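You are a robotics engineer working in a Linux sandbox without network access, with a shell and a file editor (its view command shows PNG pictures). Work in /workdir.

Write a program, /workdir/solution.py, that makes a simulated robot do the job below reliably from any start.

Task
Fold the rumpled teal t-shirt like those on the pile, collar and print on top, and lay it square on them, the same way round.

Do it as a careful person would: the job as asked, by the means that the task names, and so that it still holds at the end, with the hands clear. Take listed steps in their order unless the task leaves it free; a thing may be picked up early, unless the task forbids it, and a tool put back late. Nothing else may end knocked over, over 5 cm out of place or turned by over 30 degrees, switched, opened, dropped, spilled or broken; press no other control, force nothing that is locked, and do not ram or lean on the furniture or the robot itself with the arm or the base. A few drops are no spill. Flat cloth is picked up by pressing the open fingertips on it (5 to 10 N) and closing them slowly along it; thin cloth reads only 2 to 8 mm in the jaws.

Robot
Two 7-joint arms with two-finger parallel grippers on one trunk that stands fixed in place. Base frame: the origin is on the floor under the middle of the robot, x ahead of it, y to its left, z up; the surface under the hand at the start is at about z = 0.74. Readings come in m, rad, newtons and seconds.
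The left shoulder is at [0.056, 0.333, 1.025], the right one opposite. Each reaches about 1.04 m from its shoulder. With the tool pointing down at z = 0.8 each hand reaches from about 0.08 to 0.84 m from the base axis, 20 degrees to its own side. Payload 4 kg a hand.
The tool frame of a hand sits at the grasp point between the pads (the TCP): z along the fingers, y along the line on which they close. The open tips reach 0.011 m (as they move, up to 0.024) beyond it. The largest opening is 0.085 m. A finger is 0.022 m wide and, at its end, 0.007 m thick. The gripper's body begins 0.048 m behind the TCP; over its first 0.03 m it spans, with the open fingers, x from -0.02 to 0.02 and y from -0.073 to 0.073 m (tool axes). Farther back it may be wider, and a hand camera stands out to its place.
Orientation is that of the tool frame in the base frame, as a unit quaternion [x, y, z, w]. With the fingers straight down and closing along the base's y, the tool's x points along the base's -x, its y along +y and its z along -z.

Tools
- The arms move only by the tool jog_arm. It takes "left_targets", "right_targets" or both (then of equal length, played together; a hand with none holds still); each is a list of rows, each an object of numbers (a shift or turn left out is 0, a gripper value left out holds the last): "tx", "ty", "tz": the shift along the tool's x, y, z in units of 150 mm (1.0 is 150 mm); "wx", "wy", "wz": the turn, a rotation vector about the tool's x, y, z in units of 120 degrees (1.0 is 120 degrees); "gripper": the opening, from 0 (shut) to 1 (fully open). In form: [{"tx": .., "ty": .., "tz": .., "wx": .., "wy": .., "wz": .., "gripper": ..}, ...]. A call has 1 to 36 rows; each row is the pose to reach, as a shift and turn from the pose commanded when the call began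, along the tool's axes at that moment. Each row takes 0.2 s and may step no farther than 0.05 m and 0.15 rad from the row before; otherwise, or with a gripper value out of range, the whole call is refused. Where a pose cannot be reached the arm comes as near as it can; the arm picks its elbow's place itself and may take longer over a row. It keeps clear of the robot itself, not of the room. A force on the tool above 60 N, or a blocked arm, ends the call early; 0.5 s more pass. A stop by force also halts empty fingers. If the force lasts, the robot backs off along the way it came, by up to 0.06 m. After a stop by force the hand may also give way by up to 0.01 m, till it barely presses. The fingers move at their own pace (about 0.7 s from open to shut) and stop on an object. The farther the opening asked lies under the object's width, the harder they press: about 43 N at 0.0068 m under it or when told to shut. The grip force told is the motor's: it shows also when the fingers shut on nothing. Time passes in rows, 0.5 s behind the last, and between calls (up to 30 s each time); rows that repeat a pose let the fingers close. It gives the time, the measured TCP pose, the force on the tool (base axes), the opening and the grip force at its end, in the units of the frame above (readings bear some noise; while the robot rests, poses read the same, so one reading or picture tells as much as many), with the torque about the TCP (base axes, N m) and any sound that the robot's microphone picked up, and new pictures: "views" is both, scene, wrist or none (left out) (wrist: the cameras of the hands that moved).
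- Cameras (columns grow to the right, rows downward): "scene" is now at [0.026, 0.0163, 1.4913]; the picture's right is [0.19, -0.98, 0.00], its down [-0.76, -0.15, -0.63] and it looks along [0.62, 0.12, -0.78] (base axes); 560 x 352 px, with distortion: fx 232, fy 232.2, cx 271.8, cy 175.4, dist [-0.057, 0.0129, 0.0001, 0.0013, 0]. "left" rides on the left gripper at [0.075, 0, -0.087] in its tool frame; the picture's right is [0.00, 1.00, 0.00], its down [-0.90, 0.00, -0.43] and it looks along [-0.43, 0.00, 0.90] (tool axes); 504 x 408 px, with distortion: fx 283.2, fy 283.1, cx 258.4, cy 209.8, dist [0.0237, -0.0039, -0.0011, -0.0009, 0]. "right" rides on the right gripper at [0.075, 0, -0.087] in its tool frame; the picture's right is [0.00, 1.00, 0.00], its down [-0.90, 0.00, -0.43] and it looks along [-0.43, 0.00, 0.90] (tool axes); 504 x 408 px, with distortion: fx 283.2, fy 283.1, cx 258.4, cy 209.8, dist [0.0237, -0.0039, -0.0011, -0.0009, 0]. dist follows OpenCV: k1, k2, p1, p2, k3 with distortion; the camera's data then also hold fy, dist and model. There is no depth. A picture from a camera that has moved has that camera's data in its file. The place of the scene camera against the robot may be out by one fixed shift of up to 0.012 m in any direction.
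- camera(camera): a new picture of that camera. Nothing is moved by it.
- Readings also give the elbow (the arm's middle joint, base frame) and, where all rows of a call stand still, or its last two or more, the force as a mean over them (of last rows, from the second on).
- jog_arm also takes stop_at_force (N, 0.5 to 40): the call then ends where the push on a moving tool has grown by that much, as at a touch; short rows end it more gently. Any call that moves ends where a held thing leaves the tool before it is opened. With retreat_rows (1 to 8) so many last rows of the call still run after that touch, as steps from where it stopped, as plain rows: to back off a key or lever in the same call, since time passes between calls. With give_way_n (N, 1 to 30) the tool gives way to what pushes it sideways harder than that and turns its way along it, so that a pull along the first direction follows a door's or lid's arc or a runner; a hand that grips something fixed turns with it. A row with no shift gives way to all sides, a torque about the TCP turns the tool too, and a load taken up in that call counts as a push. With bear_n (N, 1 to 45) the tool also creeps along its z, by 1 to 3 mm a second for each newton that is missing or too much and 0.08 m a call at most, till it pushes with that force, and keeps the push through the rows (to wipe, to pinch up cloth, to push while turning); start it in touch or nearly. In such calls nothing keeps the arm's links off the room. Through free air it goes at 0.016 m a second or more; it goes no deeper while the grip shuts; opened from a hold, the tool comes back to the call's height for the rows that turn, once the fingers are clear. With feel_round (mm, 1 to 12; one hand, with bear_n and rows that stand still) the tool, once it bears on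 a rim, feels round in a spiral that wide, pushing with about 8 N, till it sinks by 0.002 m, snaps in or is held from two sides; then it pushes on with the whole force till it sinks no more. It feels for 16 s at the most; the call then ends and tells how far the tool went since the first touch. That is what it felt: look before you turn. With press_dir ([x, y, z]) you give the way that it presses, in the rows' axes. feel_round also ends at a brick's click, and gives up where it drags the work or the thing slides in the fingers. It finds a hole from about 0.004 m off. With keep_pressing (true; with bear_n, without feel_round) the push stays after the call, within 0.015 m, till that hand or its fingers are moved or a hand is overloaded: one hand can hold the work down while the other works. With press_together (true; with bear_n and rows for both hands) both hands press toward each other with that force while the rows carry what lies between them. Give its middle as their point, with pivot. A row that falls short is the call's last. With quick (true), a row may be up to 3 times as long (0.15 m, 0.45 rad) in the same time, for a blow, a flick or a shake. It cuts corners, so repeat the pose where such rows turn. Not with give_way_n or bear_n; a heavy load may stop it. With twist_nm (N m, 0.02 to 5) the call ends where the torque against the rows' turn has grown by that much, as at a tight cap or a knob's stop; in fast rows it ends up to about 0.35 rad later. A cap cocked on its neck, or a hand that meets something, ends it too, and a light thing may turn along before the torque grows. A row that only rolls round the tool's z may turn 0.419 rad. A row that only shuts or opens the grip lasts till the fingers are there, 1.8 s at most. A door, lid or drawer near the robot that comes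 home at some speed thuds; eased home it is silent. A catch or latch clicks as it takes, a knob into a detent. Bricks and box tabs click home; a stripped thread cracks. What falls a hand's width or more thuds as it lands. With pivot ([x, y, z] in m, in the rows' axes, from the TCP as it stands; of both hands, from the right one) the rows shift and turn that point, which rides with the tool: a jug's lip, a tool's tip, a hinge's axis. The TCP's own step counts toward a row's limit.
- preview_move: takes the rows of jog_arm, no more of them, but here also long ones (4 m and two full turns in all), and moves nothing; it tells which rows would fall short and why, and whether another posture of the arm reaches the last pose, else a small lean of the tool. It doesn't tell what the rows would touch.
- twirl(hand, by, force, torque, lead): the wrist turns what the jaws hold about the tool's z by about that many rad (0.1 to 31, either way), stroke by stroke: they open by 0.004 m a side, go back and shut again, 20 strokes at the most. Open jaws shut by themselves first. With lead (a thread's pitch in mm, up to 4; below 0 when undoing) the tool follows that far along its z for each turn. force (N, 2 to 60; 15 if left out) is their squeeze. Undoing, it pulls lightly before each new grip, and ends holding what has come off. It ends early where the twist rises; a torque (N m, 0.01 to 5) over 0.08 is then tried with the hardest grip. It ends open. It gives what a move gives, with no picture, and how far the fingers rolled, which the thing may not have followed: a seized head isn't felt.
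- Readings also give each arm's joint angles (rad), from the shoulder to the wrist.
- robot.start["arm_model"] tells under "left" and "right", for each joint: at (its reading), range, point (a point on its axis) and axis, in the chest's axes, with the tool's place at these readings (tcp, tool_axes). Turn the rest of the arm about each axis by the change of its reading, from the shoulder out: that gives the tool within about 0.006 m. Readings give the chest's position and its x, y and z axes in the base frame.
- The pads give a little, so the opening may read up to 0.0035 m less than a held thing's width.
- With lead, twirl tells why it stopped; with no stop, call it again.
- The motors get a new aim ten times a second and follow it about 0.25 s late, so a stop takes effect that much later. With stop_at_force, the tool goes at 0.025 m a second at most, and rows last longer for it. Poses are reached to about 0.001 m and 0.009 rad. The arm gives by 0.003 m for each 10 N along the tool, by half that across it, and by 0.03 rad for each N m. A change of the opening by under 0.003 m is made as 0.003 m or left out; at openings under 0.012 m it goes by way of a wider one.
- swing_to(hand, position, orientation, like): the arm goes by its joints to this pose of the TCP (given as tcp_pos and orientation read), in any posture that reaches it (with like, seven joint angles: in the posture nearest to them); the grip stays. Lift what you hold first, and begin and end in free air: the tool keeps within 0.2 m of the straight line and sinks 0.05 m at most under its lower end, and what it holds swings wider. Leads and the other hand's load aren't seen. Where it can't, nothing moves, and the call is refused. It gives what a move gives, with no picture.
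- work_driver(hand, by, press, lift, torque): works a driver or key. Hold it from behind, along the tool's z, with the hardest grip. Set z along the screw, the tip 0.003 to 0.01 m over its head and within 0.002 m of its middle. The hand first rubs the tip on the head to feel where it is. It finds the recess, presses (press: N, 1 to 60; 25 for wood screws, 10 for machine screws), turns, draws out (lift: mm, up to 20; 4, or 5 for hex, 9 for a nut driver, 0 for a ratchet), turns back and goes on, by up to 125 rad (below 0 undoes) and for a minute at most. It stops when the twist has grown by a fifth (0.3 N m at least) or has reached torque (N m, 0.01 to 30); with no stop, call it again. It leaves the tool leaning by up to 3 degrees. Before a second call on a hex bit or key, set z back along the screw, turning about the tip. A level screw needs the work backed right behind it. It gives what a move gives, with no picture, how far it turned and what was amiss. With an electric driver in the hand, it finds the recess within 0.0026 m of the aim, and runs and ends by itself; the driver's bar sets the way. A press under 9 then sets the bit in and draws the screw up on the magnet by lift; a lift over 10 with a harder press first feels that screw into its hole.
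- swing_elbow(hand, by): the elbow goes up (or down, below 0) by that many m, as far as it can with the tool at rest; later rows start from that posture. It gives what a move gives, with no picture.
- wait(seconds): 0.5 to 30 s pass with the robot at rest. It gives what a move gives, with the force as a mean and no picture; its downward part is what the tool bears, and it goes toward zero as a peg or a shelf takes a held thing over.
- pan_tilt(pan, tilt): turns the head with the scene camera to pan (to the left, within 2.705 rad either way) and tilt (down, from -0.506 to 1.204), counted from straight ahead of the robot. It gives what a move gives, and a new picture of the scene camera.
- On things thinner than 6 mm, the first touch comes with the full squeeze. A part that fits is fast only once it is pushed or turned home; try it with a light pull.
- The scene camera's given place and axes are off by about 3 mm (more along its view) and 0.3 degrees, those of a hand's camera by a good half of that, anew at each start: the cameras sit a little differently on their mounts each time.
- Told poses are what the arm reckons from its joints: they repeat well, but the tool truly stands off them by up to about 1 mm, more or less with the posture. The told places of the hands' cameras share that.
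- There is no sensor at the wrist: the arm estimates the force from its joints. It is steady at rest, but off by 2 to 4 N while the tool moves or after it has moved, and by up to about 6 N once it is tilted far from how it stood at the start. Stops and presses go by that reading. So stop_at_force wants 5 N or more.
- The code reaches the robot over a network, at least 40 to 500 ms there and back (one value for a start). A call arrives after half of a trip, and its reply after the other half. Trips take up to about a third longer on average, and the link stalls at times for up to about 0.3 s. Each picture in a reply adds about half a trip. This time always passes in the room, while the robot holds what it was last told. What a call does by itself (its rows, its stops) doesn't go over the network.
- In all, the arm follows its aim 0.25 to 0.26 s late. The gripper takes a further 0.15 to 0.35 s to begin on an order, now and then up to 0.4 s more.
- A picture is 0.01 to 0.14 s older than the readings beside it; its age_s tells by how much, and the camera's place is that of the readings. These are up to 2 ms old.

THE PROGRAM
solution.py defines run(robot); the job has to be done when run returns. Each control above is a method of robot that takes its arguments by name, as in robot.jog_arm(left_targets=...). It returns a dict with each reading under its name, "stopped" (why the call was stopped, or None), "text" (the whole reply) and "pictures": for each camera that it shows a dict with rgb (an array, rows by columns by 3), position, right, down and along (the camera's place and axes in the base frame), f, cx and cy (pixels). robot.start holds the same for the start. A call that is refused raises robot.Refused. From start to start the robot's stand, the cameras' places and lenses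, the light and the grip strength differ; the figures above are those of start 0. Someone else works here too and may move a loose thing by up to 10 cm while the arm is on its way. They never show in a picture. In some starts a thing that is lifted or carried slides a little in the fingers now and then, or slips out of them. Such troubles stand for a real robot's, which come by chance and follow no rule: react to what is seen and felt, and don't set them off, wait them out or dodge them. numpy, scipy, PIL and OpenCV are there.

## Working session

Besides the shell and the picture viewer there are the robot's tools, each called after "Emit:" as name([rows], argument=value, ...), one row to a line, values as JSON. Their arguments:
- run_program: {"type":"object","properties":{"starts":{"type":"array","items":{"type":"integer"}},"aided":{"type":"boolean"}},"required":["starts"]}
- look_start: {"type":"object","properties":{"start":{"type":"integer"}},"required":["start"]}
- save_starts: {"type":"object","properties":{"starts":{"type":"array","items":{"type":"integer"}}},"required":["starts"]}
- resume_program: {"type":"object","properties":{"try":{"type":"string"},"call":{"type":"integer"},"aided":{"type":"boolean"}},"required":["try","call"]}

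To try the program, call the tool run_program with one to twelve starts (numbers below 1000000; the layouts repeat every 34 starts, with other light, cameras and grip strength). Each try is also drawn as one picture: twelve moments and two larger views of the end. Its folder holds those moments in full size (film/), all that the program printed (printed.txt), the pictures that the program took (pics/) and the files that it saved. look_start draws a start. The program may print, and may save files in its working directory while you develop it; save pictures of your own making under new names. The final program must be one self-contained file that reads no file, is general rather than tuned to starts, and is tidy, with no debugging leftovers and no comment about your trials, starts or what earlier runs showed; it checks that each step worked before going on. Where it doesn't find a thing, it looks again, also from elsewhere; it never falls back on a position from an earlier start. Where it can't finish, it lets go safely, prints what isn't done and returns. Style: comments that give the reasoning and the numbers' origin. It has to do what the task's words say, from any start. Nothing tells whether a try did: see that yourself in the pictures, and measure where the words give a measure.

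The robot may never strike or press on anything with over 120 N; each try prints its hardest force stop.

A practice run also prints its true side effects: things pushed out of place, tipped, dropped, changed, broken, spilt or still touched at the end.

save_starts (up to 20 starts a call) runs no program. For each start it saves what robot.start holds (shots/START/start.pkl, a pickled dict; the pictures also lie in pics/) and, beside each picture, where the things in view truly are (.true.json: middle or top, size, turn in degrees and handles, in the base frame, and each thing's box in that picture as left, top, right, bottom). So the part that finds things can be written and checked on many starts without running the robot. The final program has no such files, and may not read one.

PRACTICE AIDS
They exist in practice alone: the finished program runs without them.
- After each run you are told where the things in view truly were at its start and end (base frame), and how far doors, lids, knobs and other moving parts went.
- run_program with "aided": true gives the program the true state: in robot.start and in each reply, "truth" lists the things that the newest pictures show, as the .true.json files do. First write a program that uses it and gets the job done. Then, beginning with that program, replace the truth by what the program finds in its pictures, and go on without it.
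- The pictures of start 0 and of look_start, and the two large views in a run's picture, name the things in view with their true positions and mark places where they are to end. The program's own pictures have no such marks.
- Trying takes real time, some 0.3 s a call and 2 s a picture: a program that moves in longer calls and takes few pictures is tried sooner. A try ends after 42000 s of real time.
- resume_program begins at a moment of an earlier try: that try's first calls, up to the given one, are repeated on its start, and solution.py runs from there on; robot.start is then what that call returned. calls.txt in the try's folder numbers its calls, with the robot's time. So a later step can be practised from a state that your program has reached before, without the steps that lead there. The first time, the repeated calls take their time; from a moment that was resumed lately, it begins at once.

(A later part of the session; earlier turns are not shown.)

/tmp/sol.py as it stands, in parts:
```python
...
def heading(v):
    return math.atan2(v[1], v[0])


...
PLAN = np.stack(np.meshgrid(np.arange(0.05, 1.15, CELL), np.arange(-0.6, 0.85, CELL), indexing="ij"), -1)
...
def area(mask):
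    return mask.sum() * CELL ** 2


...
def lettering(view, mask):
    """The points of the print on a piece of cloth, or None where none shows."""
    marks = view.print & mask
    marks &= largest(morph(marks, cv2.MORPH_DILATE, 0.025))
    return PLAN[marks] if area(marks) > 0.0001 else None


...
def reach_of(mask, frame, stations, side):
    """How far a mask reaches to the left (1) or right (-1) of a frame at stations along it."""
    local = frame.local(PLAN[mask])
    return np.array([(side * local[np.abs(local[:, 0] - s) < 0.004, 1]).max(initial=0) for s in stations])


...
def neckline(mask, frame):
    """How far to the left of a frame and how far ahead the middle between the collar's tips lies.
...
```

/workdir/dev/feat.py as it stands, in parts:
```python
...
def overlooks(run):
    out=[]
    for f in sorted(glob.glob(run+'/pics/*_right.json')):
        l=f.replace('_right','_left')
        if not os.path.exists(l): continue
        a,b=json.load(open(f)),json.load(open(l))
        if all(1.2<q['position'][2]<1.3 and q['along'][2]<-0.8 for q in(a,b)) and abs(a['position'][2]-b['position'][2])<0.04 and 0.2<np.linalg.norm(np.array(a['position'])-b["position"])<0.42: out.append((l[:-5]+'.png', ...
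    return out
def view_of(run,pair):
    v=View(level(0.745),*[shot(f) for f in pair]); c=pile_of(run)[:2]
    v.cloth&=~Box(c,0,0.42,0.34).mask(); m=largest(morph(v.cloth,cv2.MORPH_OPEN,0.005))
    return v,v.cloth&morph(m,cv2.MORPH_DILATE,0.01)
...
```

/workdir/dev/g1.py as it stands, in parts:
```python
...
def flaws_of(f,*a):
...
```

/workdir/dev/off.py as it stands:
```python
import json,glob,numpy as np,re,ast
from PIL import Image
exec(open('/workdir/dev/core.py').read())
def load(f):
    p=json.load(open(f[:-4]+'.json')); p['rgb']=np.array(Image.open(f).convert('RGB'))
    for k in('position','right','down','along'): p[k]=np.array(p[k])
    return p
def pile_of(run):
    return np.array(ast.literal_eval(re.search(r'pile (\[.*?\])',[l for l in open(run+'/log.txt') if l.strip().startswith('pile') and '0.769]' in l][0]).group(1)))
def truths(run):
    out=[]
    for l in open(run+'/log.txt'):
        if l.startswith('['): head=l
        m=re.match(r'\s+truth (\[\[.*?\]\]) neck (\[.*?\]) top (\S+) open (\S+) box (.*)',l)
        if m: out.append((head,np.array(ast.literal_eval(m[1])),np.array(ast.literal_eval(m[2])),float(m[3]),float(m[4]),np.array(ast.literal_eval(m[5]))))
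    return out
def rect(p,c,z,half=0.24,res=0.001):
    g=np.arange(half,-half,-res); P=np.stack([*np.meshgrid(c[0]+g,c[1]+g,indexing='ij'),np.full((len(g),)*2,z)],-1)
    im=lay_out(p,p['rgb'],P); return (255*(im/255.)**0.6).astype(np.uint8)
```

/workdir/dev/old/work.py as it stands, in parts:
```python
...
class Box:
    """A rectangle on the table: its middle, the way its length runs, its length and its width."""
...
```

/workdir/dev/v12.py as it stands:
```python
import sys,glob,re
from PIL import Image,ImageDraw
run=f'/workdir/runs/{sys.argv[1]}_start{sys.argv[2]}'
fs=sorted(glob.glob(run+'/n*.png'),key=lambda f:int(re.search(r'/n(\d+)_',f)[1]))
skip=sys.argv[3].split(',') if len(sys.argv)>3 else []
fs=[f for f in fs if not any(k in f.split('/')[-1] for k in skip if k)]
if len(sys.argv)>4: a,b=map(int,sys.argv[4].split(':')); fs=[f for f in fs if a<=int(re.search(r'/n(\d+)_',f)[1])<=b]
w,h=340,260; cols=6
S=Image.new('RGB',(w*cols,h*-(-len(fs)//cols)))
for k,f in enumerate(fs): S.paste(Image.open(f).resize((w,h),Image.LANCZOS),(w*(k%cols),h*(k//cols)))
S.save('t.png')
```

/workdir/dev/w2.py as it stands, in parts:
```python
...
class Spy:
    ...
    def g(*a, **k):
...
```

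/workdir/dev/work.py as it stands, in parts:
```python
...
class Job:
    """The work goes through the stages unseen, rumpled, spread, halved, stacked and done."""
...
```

View /workdir/dev/t.png

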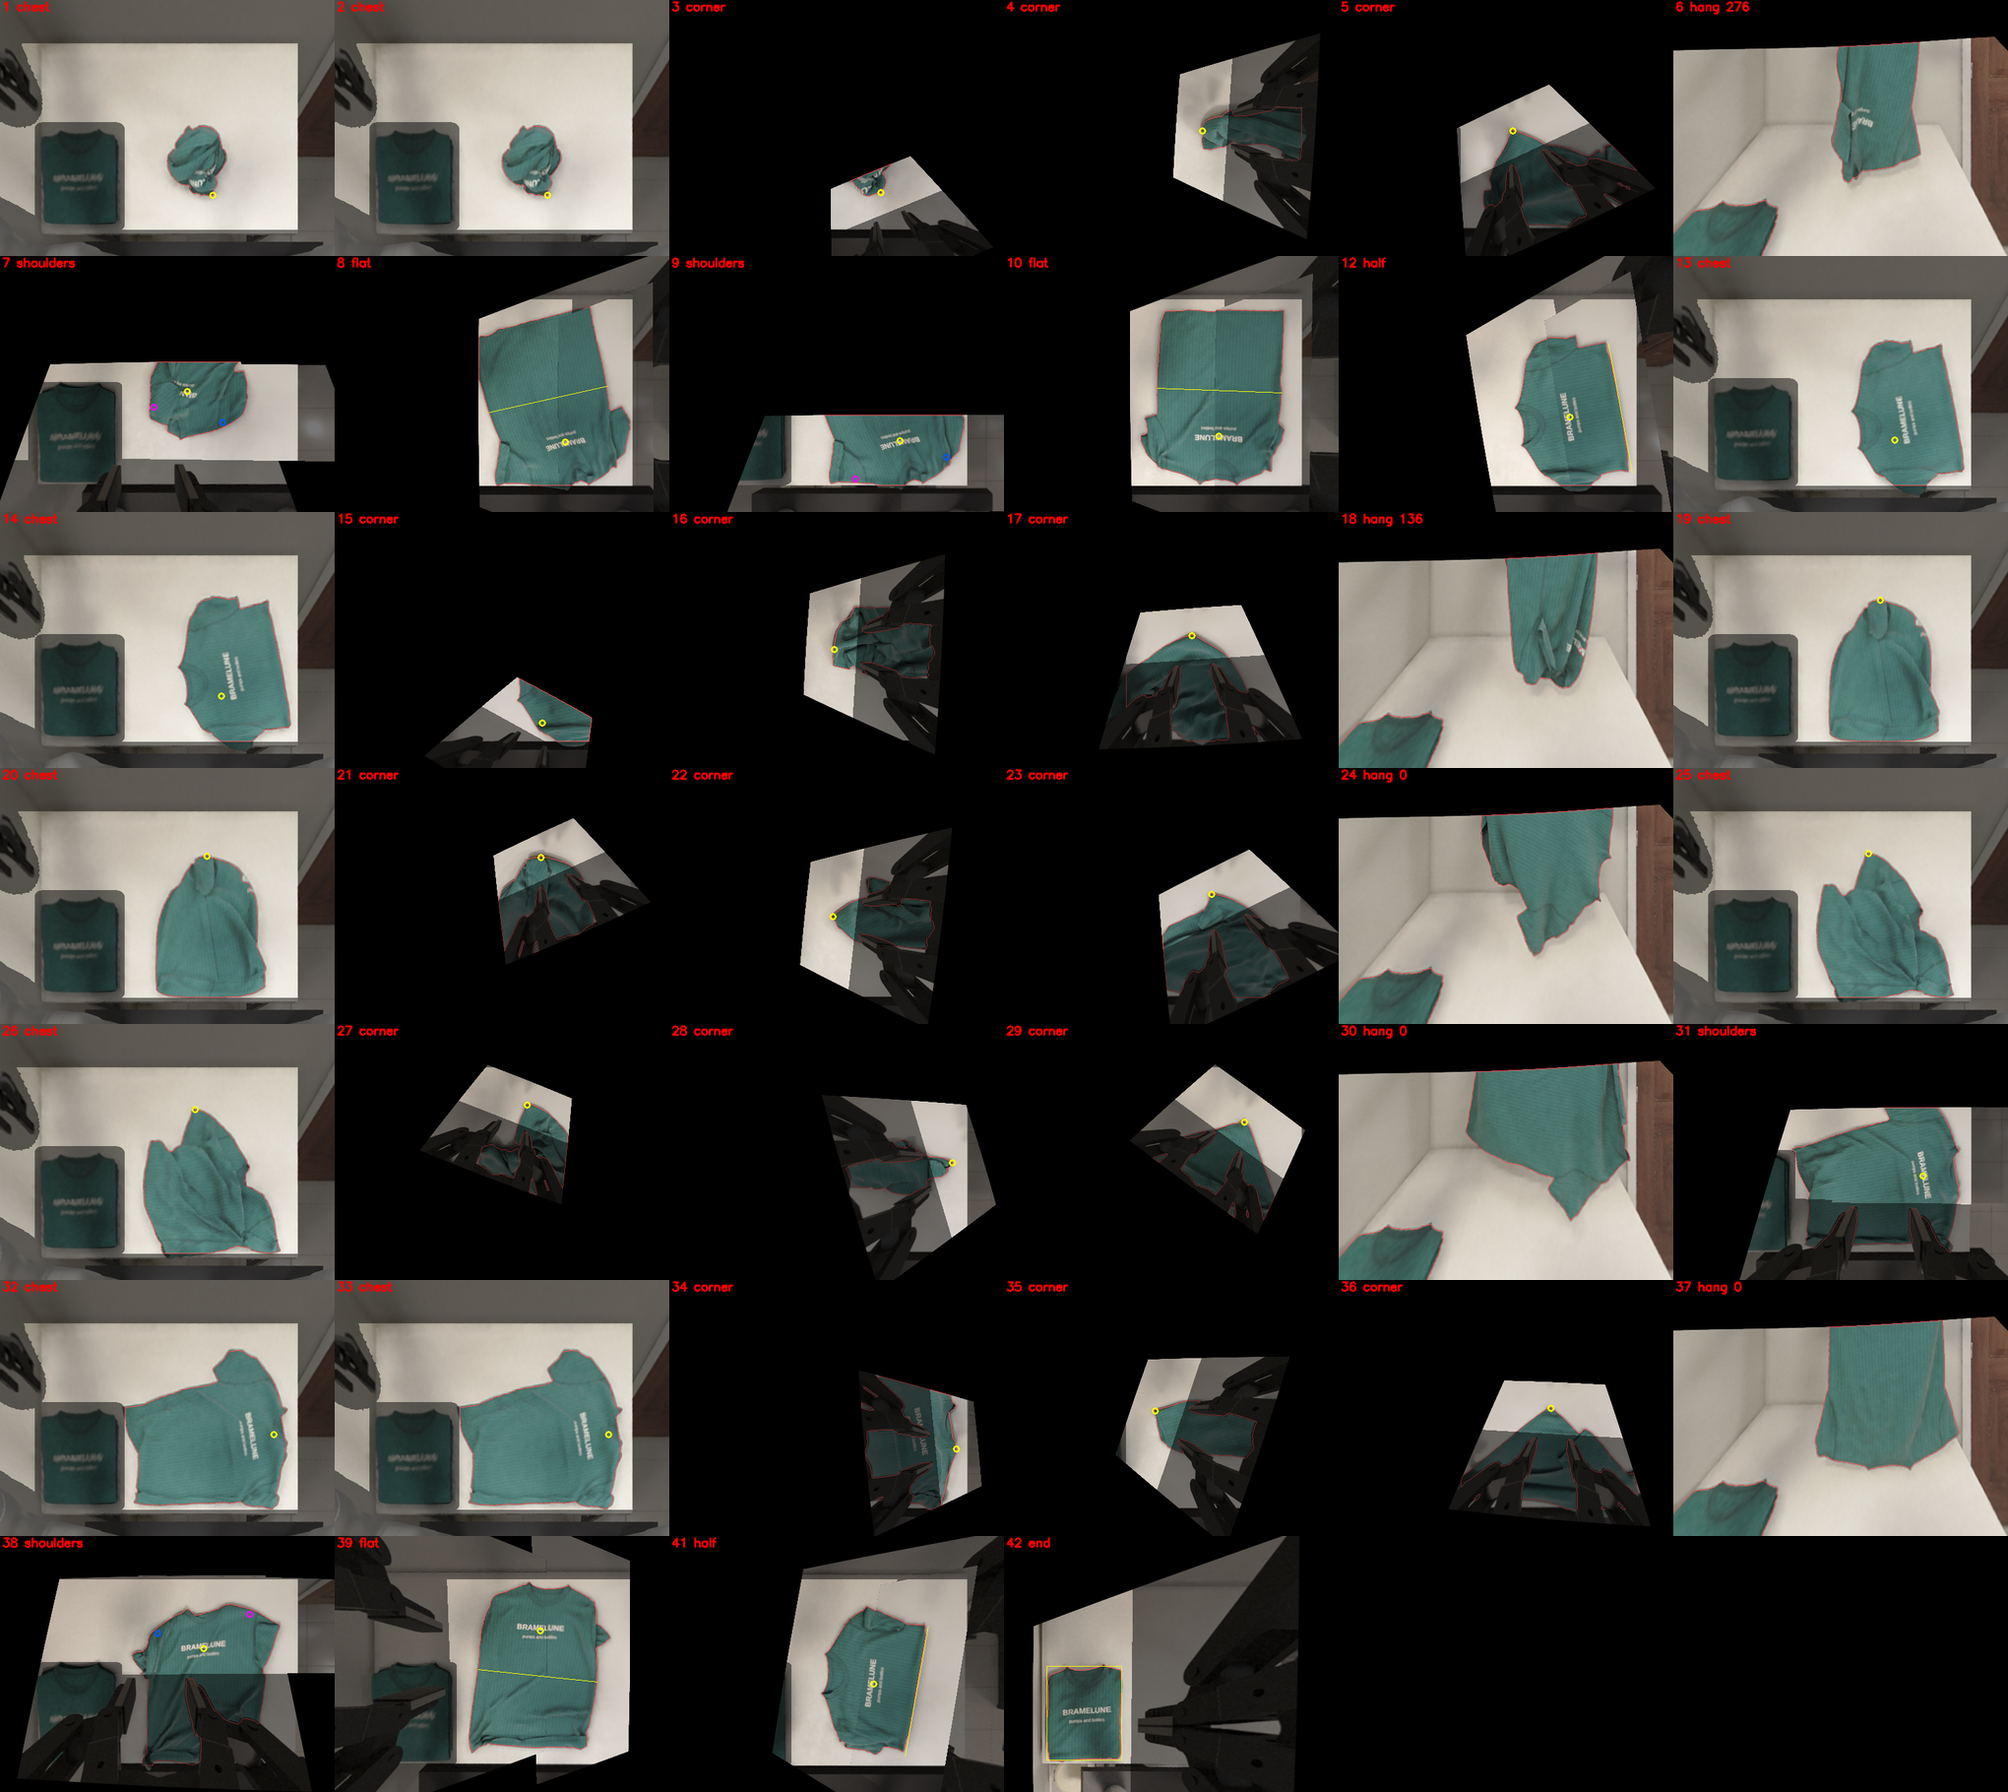

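```bash
cd /workdir/dev; python v12.py 015 124 pile; cp t.png t1.png; python v12.py 015 129 pile
```

```text
(no output)
```

View /workdir/dev/t1.png

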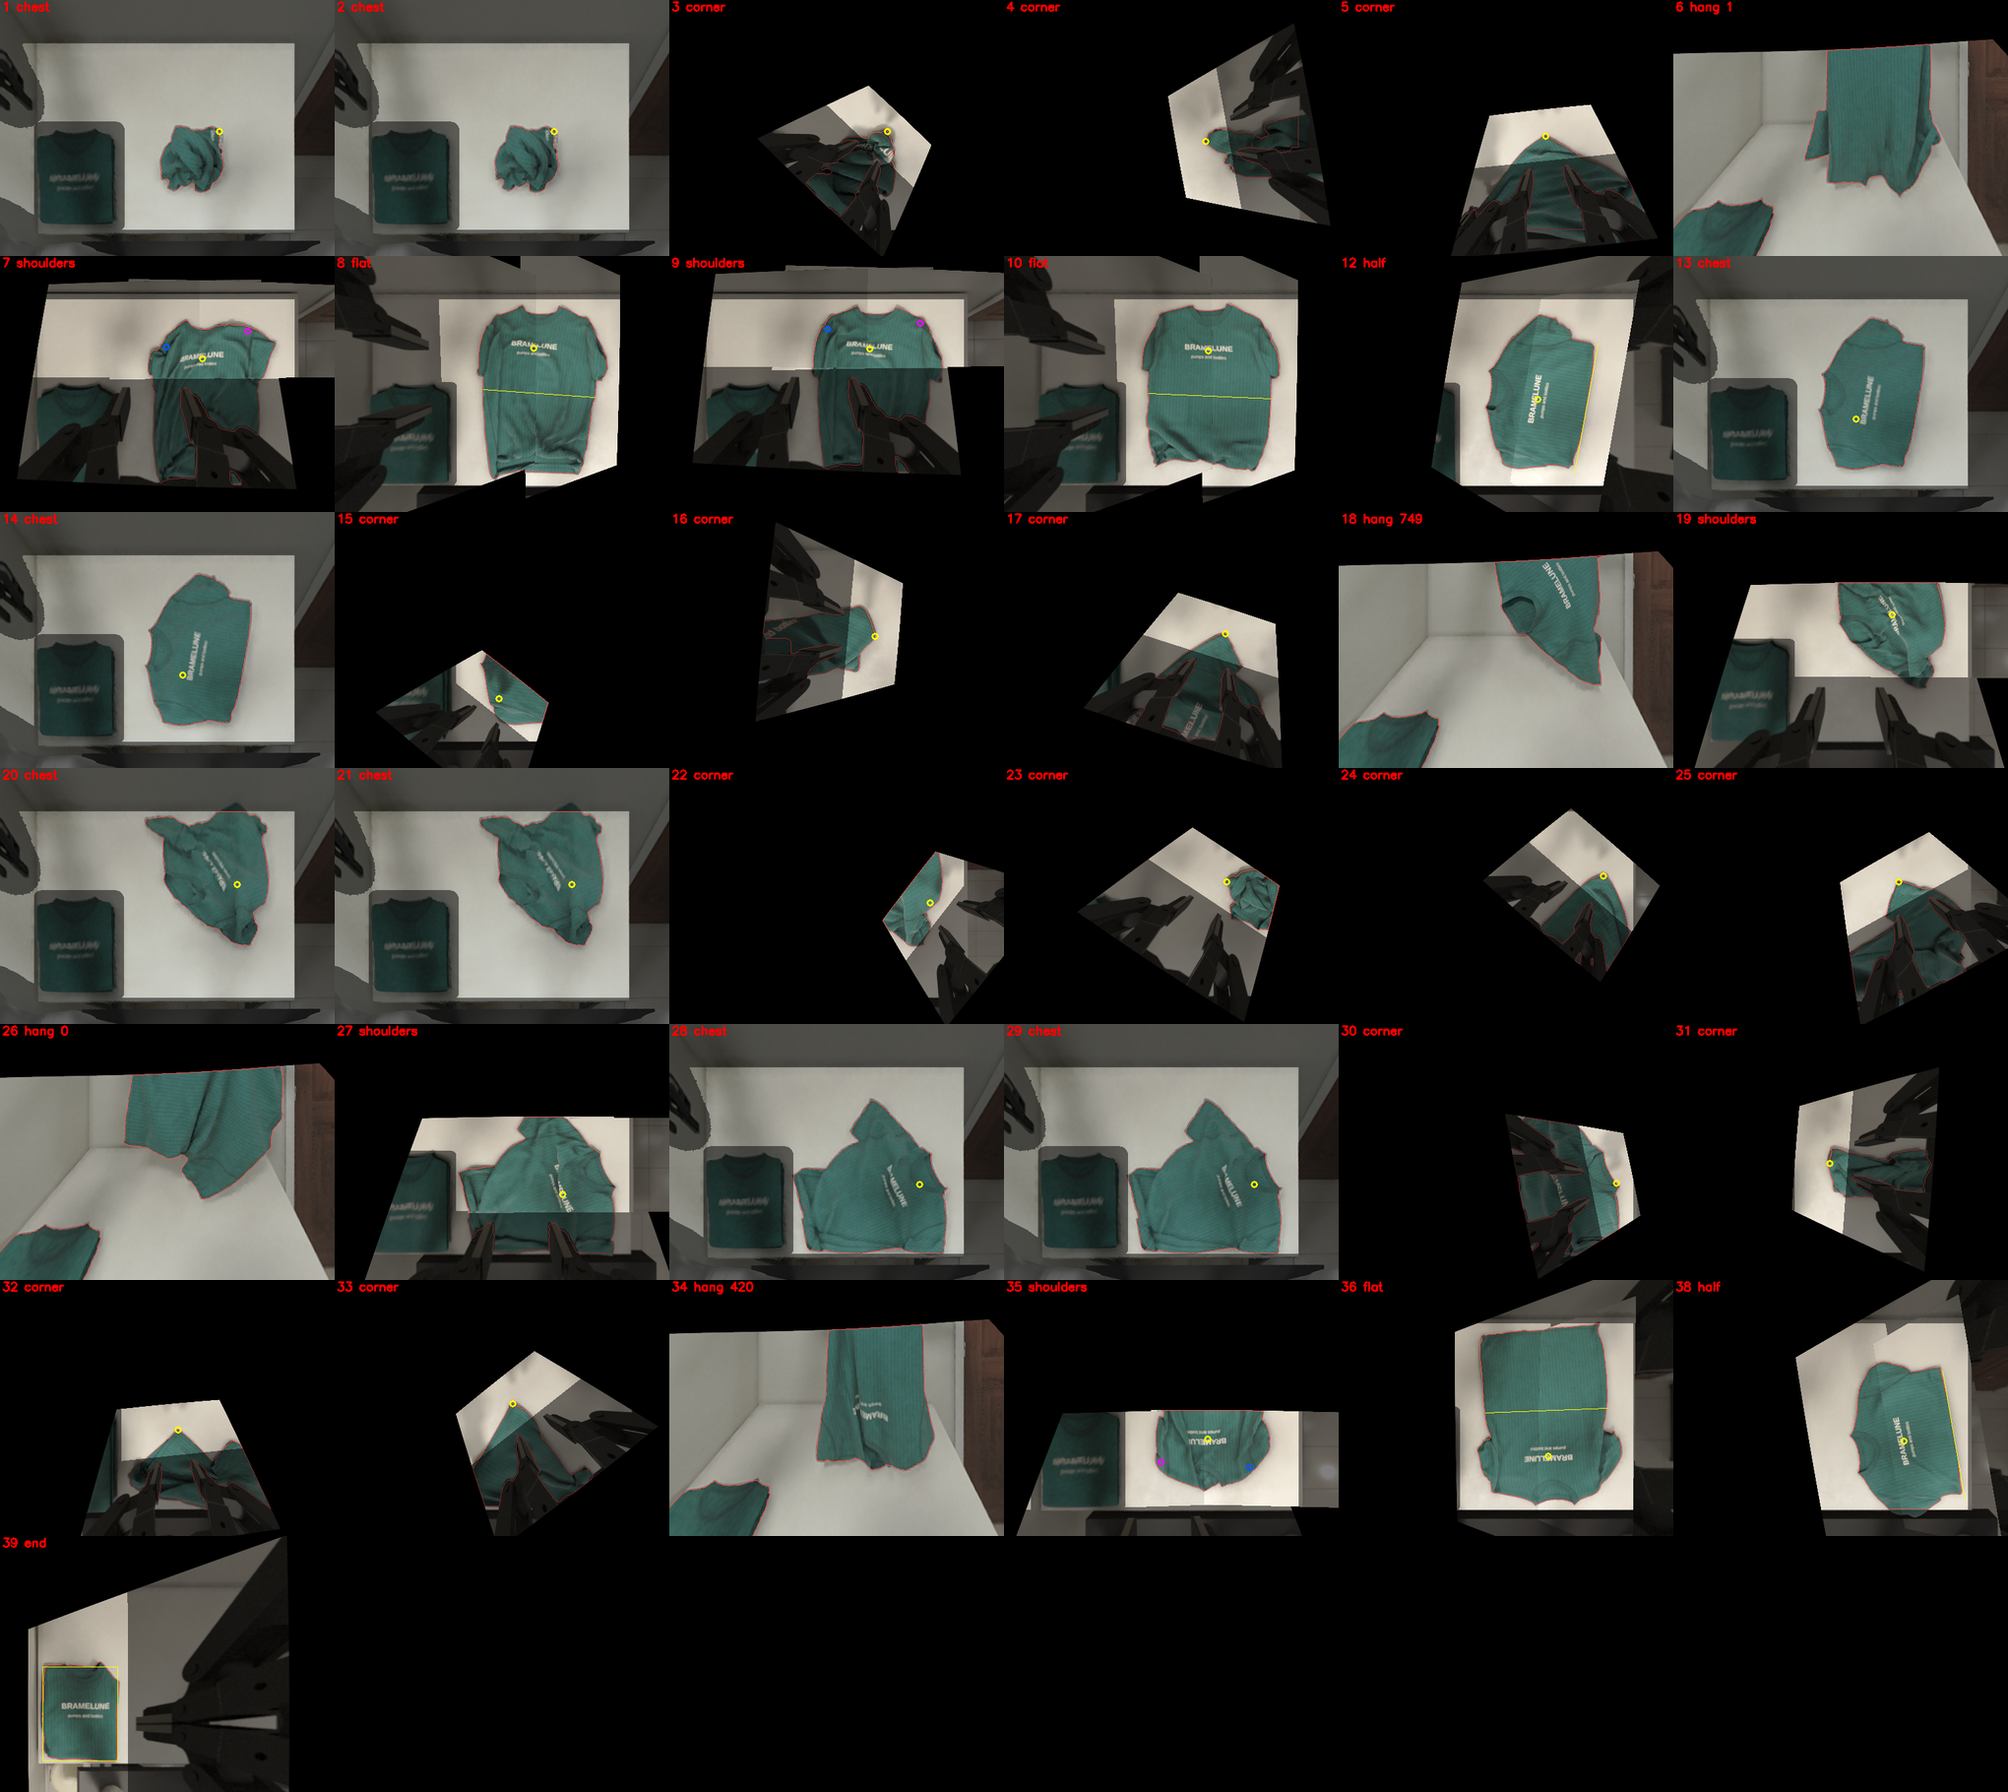

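View /workdir/dev/t.png

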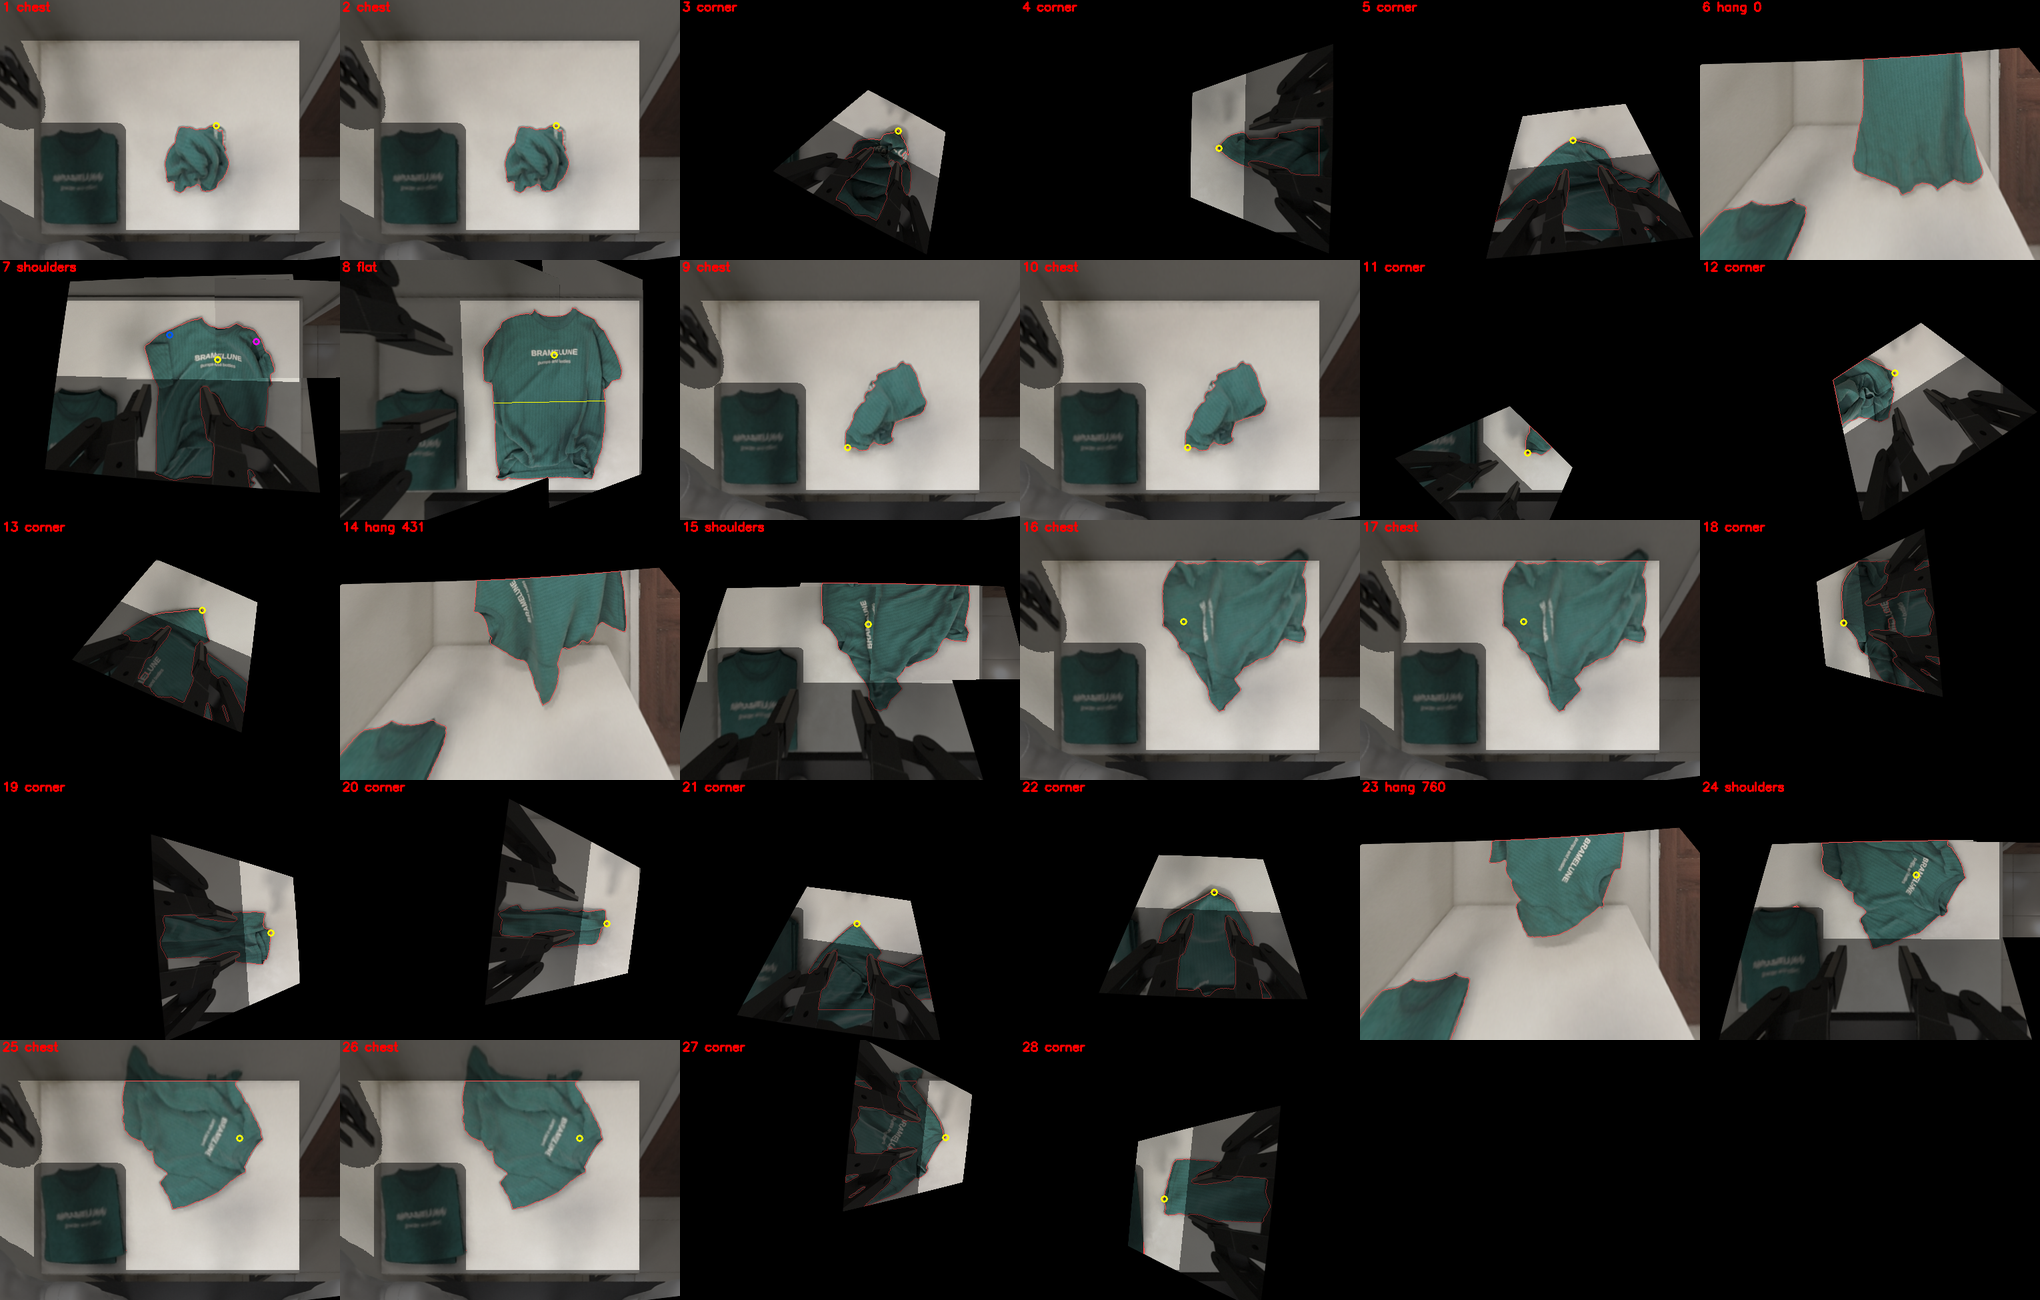

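```bash
cd /workdir/dev; python - <<'E'
s=open('off.py').read()
s=s.replace("def pile_of(run):\n","def pile_of(run):\n    return np.array(json.load(open(f'/workdir/shots/{int(run.split(\"start\")[1])%34}/pics/000_scene.true.json'))['things'][1]['centre'])\n")
open('off.py','w').write(s)
E
cat > g2.py <<'E'
from feat import *
exec(open('work.py').read())
exec(open('g1.py').read().split("class R: pass")[1].split("for s in sys")[0])
import pickle
rows=[]
for run in sorted(glob.glob('/workdir/runs/01[45]_start*')):
    O=overlooks(run); j=Job.__new__(Job); j.pile=Box(pile_of(run)[:2],0,0.358,0.284); j.print_to_fold=0.165
    yaw=lambda pair:heading(-load(pair[0])['down'])
    for k,pair in enumerate(O):
        a,b=load(pair[0])['position'],load(pair[1])['position']
        if k and abs(yaw(pair)-math.pi/2)<0.5 and abs(a[1]-b[1])>0.2:
            v,m=view_of(run,pair); P=lettering(v,m)
            if P is None or area(m)>0.2: continue
            v0,m0=view_of(run,O[k-1]); P0=lettering(v0,m0); ang=0 if P0.mean(0)[0]>PLAN[m0].mean(0)[0] else math.pi
            (line,fl),g=flaws_of(Job.fold_line,j,m0,P0,ang); (half,f2),h=flaws_of(Job.half_shirt,j,m,P,math.pi/2)
            ah=neckline(m,Box(P.mean(0),half.angle))[1]
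            fr=Box(half.middle,half.angle+math.pi/2); sh=reach_of(m,fr,(0.135,-0.135),-1)
            print(run[-12:].strip('/s'),'away' if ang==0 else 'TOWARD','x',round(line.middle[0],2),'flat ahead',round(g['ahead'],3),'w',round(line.width,3),'twist',round(g['left']-g['right'],3),'| half below',round(h['below'],3),'ahead',round(ah,3),'L',round(h['below']+ah,3),'sh',sh.round(3),'aside',round(h['aside'],3),'flataside',round(g['aside'],3))
E
python g2.py; grep -v '^      ' ../runs/015_start129/log.txt | sed -n '/^40 /,/^52 /p;/^128 /,$p' | cut -c1-200
```

```text
014_start14 TOWARD x 0.56 flat ahead 0.184 w 0.439 twist -0.03 | half below 0.171 ahead 0.197 L 0.367 sh [0.344 0.333] aside -0.005 flataside 0.01
014_start16 away x 0.52 flat ahead 0.179 w 0.434 twist 0.018 | half below 0.162 ahead 0.198 L 0.36 sh [0.326 0.333] aside 0.015 flataside 0.01
014_start26 away x 0.52 flat ahead 0.175 w 0.45 twist 0.006 | half below 0.169 ahead 0.188 L 0.357 sh [0.344 0.32 ] aside -0.015 flataside -0.015
014_start28 away x 0.55 flat ahead 0.151 w 0.441 twist -0.069 | half below 0.175 ahead 0.167 L 0.342 sh [0.323 0.321] aside -0.06 flataside -0.02
014_start29 TOWARD x 0.57 flat ahead 0.178 w 0.363 twist -0.01 | half below 0.174 ahead 0.178 L 0.352 sh [0.339 0.315] aside -0.02 flataside 0.005
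014_start30 away x 0.55 flat ahead 0.179 w 0.46 twist -0.017 | half below 0.173 ahead 0.189 L 0.362 sh [0.342 0.323] aside -0.035 flataside 0.0
014_start31 away x 0.55 flat ahead 0.159 w 0.406 twist 0.001 | half below 0.171 ahead 0.184 L 0.355 sh [0.33  0.307] aside 0.0 flataside 0.035
014_start32 TOWARD x 0.54 flat ahead 0.16 w 0.385 twist 0.065 | half below 0.169 ahead 0.167 L 0.335 sh [0.307 0.304] aside 0.03 flataside 0.03
014_start34 away x 0.57 flat ahead 0.181 w 0.426 twist 0.001 | half below 0.149 ahead 0.2 L 0.349 sh [0.345 0.34 ] aside 0.035 flataside 0.01
014_start35 away x 0.53 flat ahead 0.174 w 0.442 twist -0.007 | half below 0.173 ahead 0.192 L 0.365 sh [0.328 0.343] aside 0.0 flataside -0.005
015_start118 away x 0.6 flat ahead 0.173 w 0.438 twist -0.002 | half below 0.165 ahead 0.182 L 0.347 sh [0.333 0.329] aside 0.025 flataside 0.015
015_start119 away x 0.57 flat ahead 0.183 w 0.457 twist 0.016 | half below 0.172 ahead 0.196 L 0.368 sh [0.338 0.34 ] aside 0.005 flataside 0.0
015_start120 TOWARD x 0.65 flat ahead 0.169 w 0.427 twist 0.006 | half below 0.176 ahead 0.185 L 0.362 sh [0.326 0.337] aside 0.02 flataside 0.005
015_start121 TOWARD x 0.56 flat ahead 0.189 w 0.474 twist -0.004 | half below 0.194 ahead 0.199 L 0.393 sh [0.362 0.355] aside 0.005 flataside 0.005
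015_start121 away x 0.54 flat ahead 0.18 w 0.459 twist -0.031 | half below 0.167 ahead 0.191 L 0.358 sh [0.312 0.338] aside 0.0 flataside -0.005
015_start122 away x 0.56 flat ahead 0.184 w 0.456 twist -0.02 | half below 0.179 ahead 0.204 L 0.383 sh [0.354 0.351] aside -0.005 flataside 0.005
015_start123 TOWARD x 0.65 flat ahead 0.172 w 0.469 twist 0.039 | half below 0.172 ahead 0.195 L 0.367 sh [0.335 0.336] aside 0.015 flataside 0.0
015_start124 away x 0.54 flat ahead 0.176 w 0.468 twist -0.019 | half below 0.189 ahead 0.194 L 0.383 sh [0.346 0.358] aside 0.0 flataside 0.0
015_start124 TOWARD x 0.58 flat ahead 0.186 w 0.465 twist -0.0 | half below 0.192 ahead 0.194 L 0.386 sh [0.355 0.355] aside 0.02 flataside 0.02
015_start125 away x 0.59 flat ahead 0.168 w 0.425 twist 0.01 | half below 0.16 ahead 0.185 L 0.346 sh [0.327 0.322] aside 0.005 flataside 0.01
015_start126 away x 0.54 flat ahead 0.173 w 0.446 twist -0.001 | half below 0.161 ahead 0.198 L 0.359 sh [0.327 0.339] aside 0.02 flataside 0.01
015_start127 away x 0.57 flat ahead 0.178 w 0.46 twist -0.008 | half below 0.166 ahead 0.192 L 0.359 sh [0.335 0.329] aside -0.02 flataside 0.0
015_start128 TOWARD x 0.58 flat ahead 0.163 w 0.458 twist -0.068 | half below 0.18 ahead 0.179 L 0.358 sh [0.328 0.333] aside -0.045 flataside -0.025
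40 [144.9|6461] L[0.337, 0.145, 1.26] F[0, 1, -1] o4.0 R[0.337, -0.178, 1.261] F[-2, 1, 0] o3.2 
41 [147.4|6622] L[0.336, 0.167, 1.259] F[0, -4, 0] o4.0 R[0.337, -0.199, 1.26] F[0, 5, -2] o3.2 stopped in row 7 (right hand): the force on the tool changed by as much as was asked; the commanded pose
42 [148.8|6702] L[0.338, 0.153, 1.267] F[0, 0, -1] o4.0 R[0.337, -0.185, 1.267] F[-1, 1, -2] o3.2 
== span 0.333
43 [150.0|6782] L[0.338, 0.153, 1.267] F[0, 0, -1] o4.0 R[0.337, -0.185, 1.267] F[-2, 1, -2] o3.2 
44 [156.0|7168] L[0.818, 0.162, 0.78] F[0, -1, 0] o4.0 R[0.82, -0.186, 0.782] F[-3, 2, 0] o3.2 
45 [161.7|7306] L[0.42, 0.423, 1.065] F[0, 1, 0] o43.9 R[0.423, -0.422, 1.064] F[-4, 0, -1] o45.2 
== shake_out -> True spread 162
46 [163.7|7316] L[0.419, 0.423, 1.065] F[0, 1, 0] o43.9 R[0.422, -0.422, 1.064] F[-3, 0, 0] o45.2 
47 [167.5|7336] L[0.583, 0.125, 1.162] F[0, 1, -1] o43.9 R[0.592, -0.195, 1.164] F[-2, 0, 1] o45.2 
== flat [0.874] width,twist,climb,taper,stray,aside,ahead,below [0.77, 0.87, 0.12, 0.31, 0.22, 0.2, 0.69, -0.19] w [0.419]
48 [170.9|7355] L[0.539, 0.184, 0.884] F[1, 1, 0] o43.9 R[0.548, -0.203, 0.884] F[-2, 0, 0] o45.2 
49 [172.8|7385] L[0.54, 0.178, 0.768] F[1, 1, 1] o43.9 R[0.546, -0.202, 0.769] F[-2, 1, 0] o45.2 
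50 [176.3|7634] L[0.541, 0.177, 0.766] F[0, 1, 9] o6.8 R[0.548, -0.201, 0.767] F[-1, 1, 8] o7.9 
== grip [6.8, 7.9]
51 [178.4|7766] L[0.54, 0.177, 0.935] F[1, 1, -2] o3.6 R[0.547, -0.203, 0.934] F[-1, 1, -2] o0.0 stopped in row 4 (right hand): the held thing left the tool; the commanded pose is now the measured one
== stretch raised Upset('stopped in row 4 (right hand): the held thing left the tool; the commanded pose is now the measured one')
== halve raised Upset('stopped in row 4 (right hand): the held thing left the tool; the commanded pose is now the measured one')
52 [182.2|7984] L[0.496, 0.137, 1.264] F[0, 1, -2] o3.2 R[0.496, -0.167, 1.262] F[-1, 1, -2] o44.8 
128 [483.9|18209] L[0.489, 0.222, 0.932] F[0, 1, -1] o43.9 R[0.55, -0.304, 1.05] F[-2, 1, -1] o2.9 
129 [486.4|18302] L[0.478, 0.215, 0.769] F[0, 1, 0] o44.5 R[0.55, -0.304, 1.05] F[-3, 0, -1] o2.9 
130 [489.9|18472] L[0.478, 0.214, 0.768] F[0, 1, 8] o7.9 R[0.55, -0.305, 1.05] F[-3, 0, -2] o2.9 
== grip [7.9]
131 [494.3|18627] L[0.787, 0.038, 1.231] F[-2, 1, -1] o6.5 R[0.682, -0.389, 1.236] F[-3, 2, -2] o2.9 
132 [501.1|18810] L[0.822, 0.171, 1.231] F[0, 2, -1] o0.0 R[0.647, -0.523, 1.237] F[-2, 2, -1] o2.9 stopped in row 28 (left hand): the held thing left the tool; the commanded pose is now the measured 
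== stretch raised Upset('stopped in row 28 (left hand): the held thing left the tool; the commanded pose is now the measured one')
== take_hem raised Upset('stopped in row 28 (left hand): the held thing left the tool; the commanded pose is now the measured one')
== spread raised Upset('stopped in row 28 (left hand): the held thing left the tool; the commanded pose is now the measured one')
133 [505.1|18895] L[0.497, 0.135, 1.261] F[0, 2, -1] o44.8 R[0.495, -0.168, 1.263] F[-1, -2, -2] o2.9 
134 [512.4|19066] L[0.42, 0.419, 1.062] F[0, 1, -1] o44.8 R[0.372, -0.165, 0.814] F[-2, 0, -1] o2.9 
135 [515.2|19134] L[0.42, 0.42, 1.204] F[-1, 2, -2] o29.5 R[0.372, -0.165, 0.954] F[-3, 0, -2] o30.1 
== put_down -> None rumpled 515
136 [518.3|19148] L[0.42, 0.42, 1.062] F[0, 1, -1] o45.5 R[0.419, -0.42, 1.062] F[-1, 0, -1] o45.5 
137 [521.1|19158] L[0.42, 0.419, 1.204] F[-1, 1, -1] o29.5 R[0.42, -0.42, 1.204] F[-2, 2, -1] o30.4 
== put_down -> None rumpled 521
138 [523.1|19164] L[0.42, 0.42, 1.061] F[0, 2, 0] o44.8 R[0.42, -0.42, 1.062] F[-1, 1, 0] o45.5 
```

```bash
cd /workdir/dev; python - <<'E'
from off import *
for s,L in {14:.367,16:.36,26:.357,28:.342,29:.352,30:.362,31:.355,32:.335,34:.349,35:.365}.items():
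    run=f'/workdir/runs/014_start{s}'; c=pile_of(run); T=[a for a in truths(run) if a[3]<0.9 and a[1][:,2].min()>0.76 and a[4]<0.4 and abs(a[2][1]-c[1])<0.1]
    if not T: print(s,'none'); continue
    t=T[-1]; b=t[5][:,:2]-c[:2]; e=sorted([np.linalg.norm(b[0]-b[1]),np.linalg.norm(b[1]-b[2])])
    print(s,L,'box',np.round(e,3),'x',b[:,0].min().round(3),b[:,0].max().round(3),'y',b[:,1].min().round(3),b[:,1].max().round(3),'neck',(t[2]-c)[:2].round(3),'top',t[3])
print(json.load(open('/workdir/shots/0/pics/000_scene.true.json')))
E
grep -n "depth" old/work_014.py | head; grep -n "lengthwise\b" old/work_014.py | head -5; grep -n "lay_on_pile(" old/work_014.py
```

```text
14 0.367 box [0.268 0.329] x -0.182 0.158 y -0.135 0.141 neck [ 0.165 -0.001] top 0.817
16 0.36 box [0.25 0.33] x -0.177 0.153 y -0.137 0.129 neck [0.173 0.018] top 0.817
26 0.357 box [0.257 0.323] x -0.183 0.149 y -0.142 0.13 neck [ 0.153 -0.017] top 0.818
28 0.342 box [0.252 0.35 ] x -0.183 0.166 y -0.133 0.13 neck [ 0.142 -0.046] top 0.831
29 0.352 box [0.247 0.322] x -0.191 0.146 y -0.141 0.121 neck [ 0.143 -0.01 ] top 0.822
30 0.362 box [0.271 0.333] x -0.18 0.153 y -0.14 0.144 neck [ 0.156 -0.03 ] top 0.818
31 0.355 box [0.26  0.308] x -0.24 0.159 y -0.13 0.124 neck [0.15  0.021] top 0.824
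32 0.335 box [0.255 0.288] x -0.207 0.119 y -0.15 0.138 neck [0.132 0.084] top 0.848
34 0.349 box [0.243 0.328] x -0.174 0.154 y -0.131 0.124 neck [0.164 0.026] top 0.819
35 0.365 box [0.254 0.334] x -0.184 0.157 y -0.134 0.133 neck [ 0.158 -0.001] top 0.816
{'time_s': 0.0, 'things': [{'name': 'teal t-shirt', 'centre': [0.564, 0.129, 0.781], 'corners': [[0.43, 0.085, 0.742], [0.598, 0.014, 0.747], [0.71, 0.134, 0.753], [0.531, 0.237, 0.793]], 'top_z': 0.881, 'own_corners': [[0.707, 0.132, 0.742], [0.57, 0.112, 0.741], [0.62, 0.229, 0.743], [0.655, 0.077, 0.741]], 'lies_open': 0.13, 'neck': [0.429, 0.092, 0.749], 'box': [243, 159, 304, 219]}, {'name': 'folded teal t-shirt', 'centre': [0.504, 0.566, 0.769], 'size': [0.286, 0.372, 0.02], 'yaw': -89.0, 'tilt': 0, 'foot_top_z': [0.76, 0.779], 'box': [109, 148, 208, 223]}, {'name': 'folded teal t-shirt', 'centre': [0.509, 0.572, 0.75], 'size': [0.286, 0.372, 0.02], 'yaw': -91.0, 'tilt': 0, 'foot_top_z': [0.74, 0.76], 'box': [130, 159, 209, 226]}]}
49:                depth = (point - picture["position"]) @ picture["along"]
50:                if depth > 0.1:
51:                    cv2.circle(hidden, tuple(map(int, pixels(picture, point))), int(picture["f"] * 0.07 / depth), 1, -1)
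303:        """Hang the shirt by its hem and lay it down, print up, along the table's depth."""
319:        shirt lies along the table's depth with its print up and its shoulders out."""
379:        depth = self.print_to_fold + DEEPER + TAPER * taper
380:        ends = [frame.point(climb * y - depth, y) for y in (left - taper * depth / 2, taper * depth / 2 - right)]
382:        # A lengthwise pleat will be pulled out, but a hem that is turned back could come into the pinch.
450:    def lay_on_pile(self, middle, angle, span, lengthwise):
463:            return hands(pile.point(lengthwise, leftward), pile.angle, self.pile_top + height, *leans)
481:        for lengthwise in (0.09, -0.02, -0.11):
482:            xy = pile.point(lengthwise, pile.width / 2 - PAT)
448:        self.lay_on_pile(half.point(between, side), half.angle, span, between - half.length / 2 + FORWARD)
450:    def lay_on_pile(self, middle, angle, span, lengthwise):
```

```bash
cd /workdir/dev; cat > v13.py <<'E'
import sys,glob,re
from PIL import Image
fs=[]
for s in sys.argv[2].split(','):
    run=f'/workdir/runs/{sys.argv[1]}_start{s}'
    fs+=[f for f in sorted(glob.glob(run+'/n*.png'),key=lambda f:int(re.search(r'/n(\d+)_',f)[1])) if 'shoulders' in f or 'flat' in f]
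w,h=330,380; cols=6
S=Image.new('RGB',(w*cols,h*-(-len(fs)//cols)))
for k,f in enumerate(fs): S.paste(Image.open(f).crop((160,0,490,380)),(w*(k%cols),h*(k//cols)))
S.save('t.png')
E
python v13.py 015 128,125
```

```text
(no output)
```

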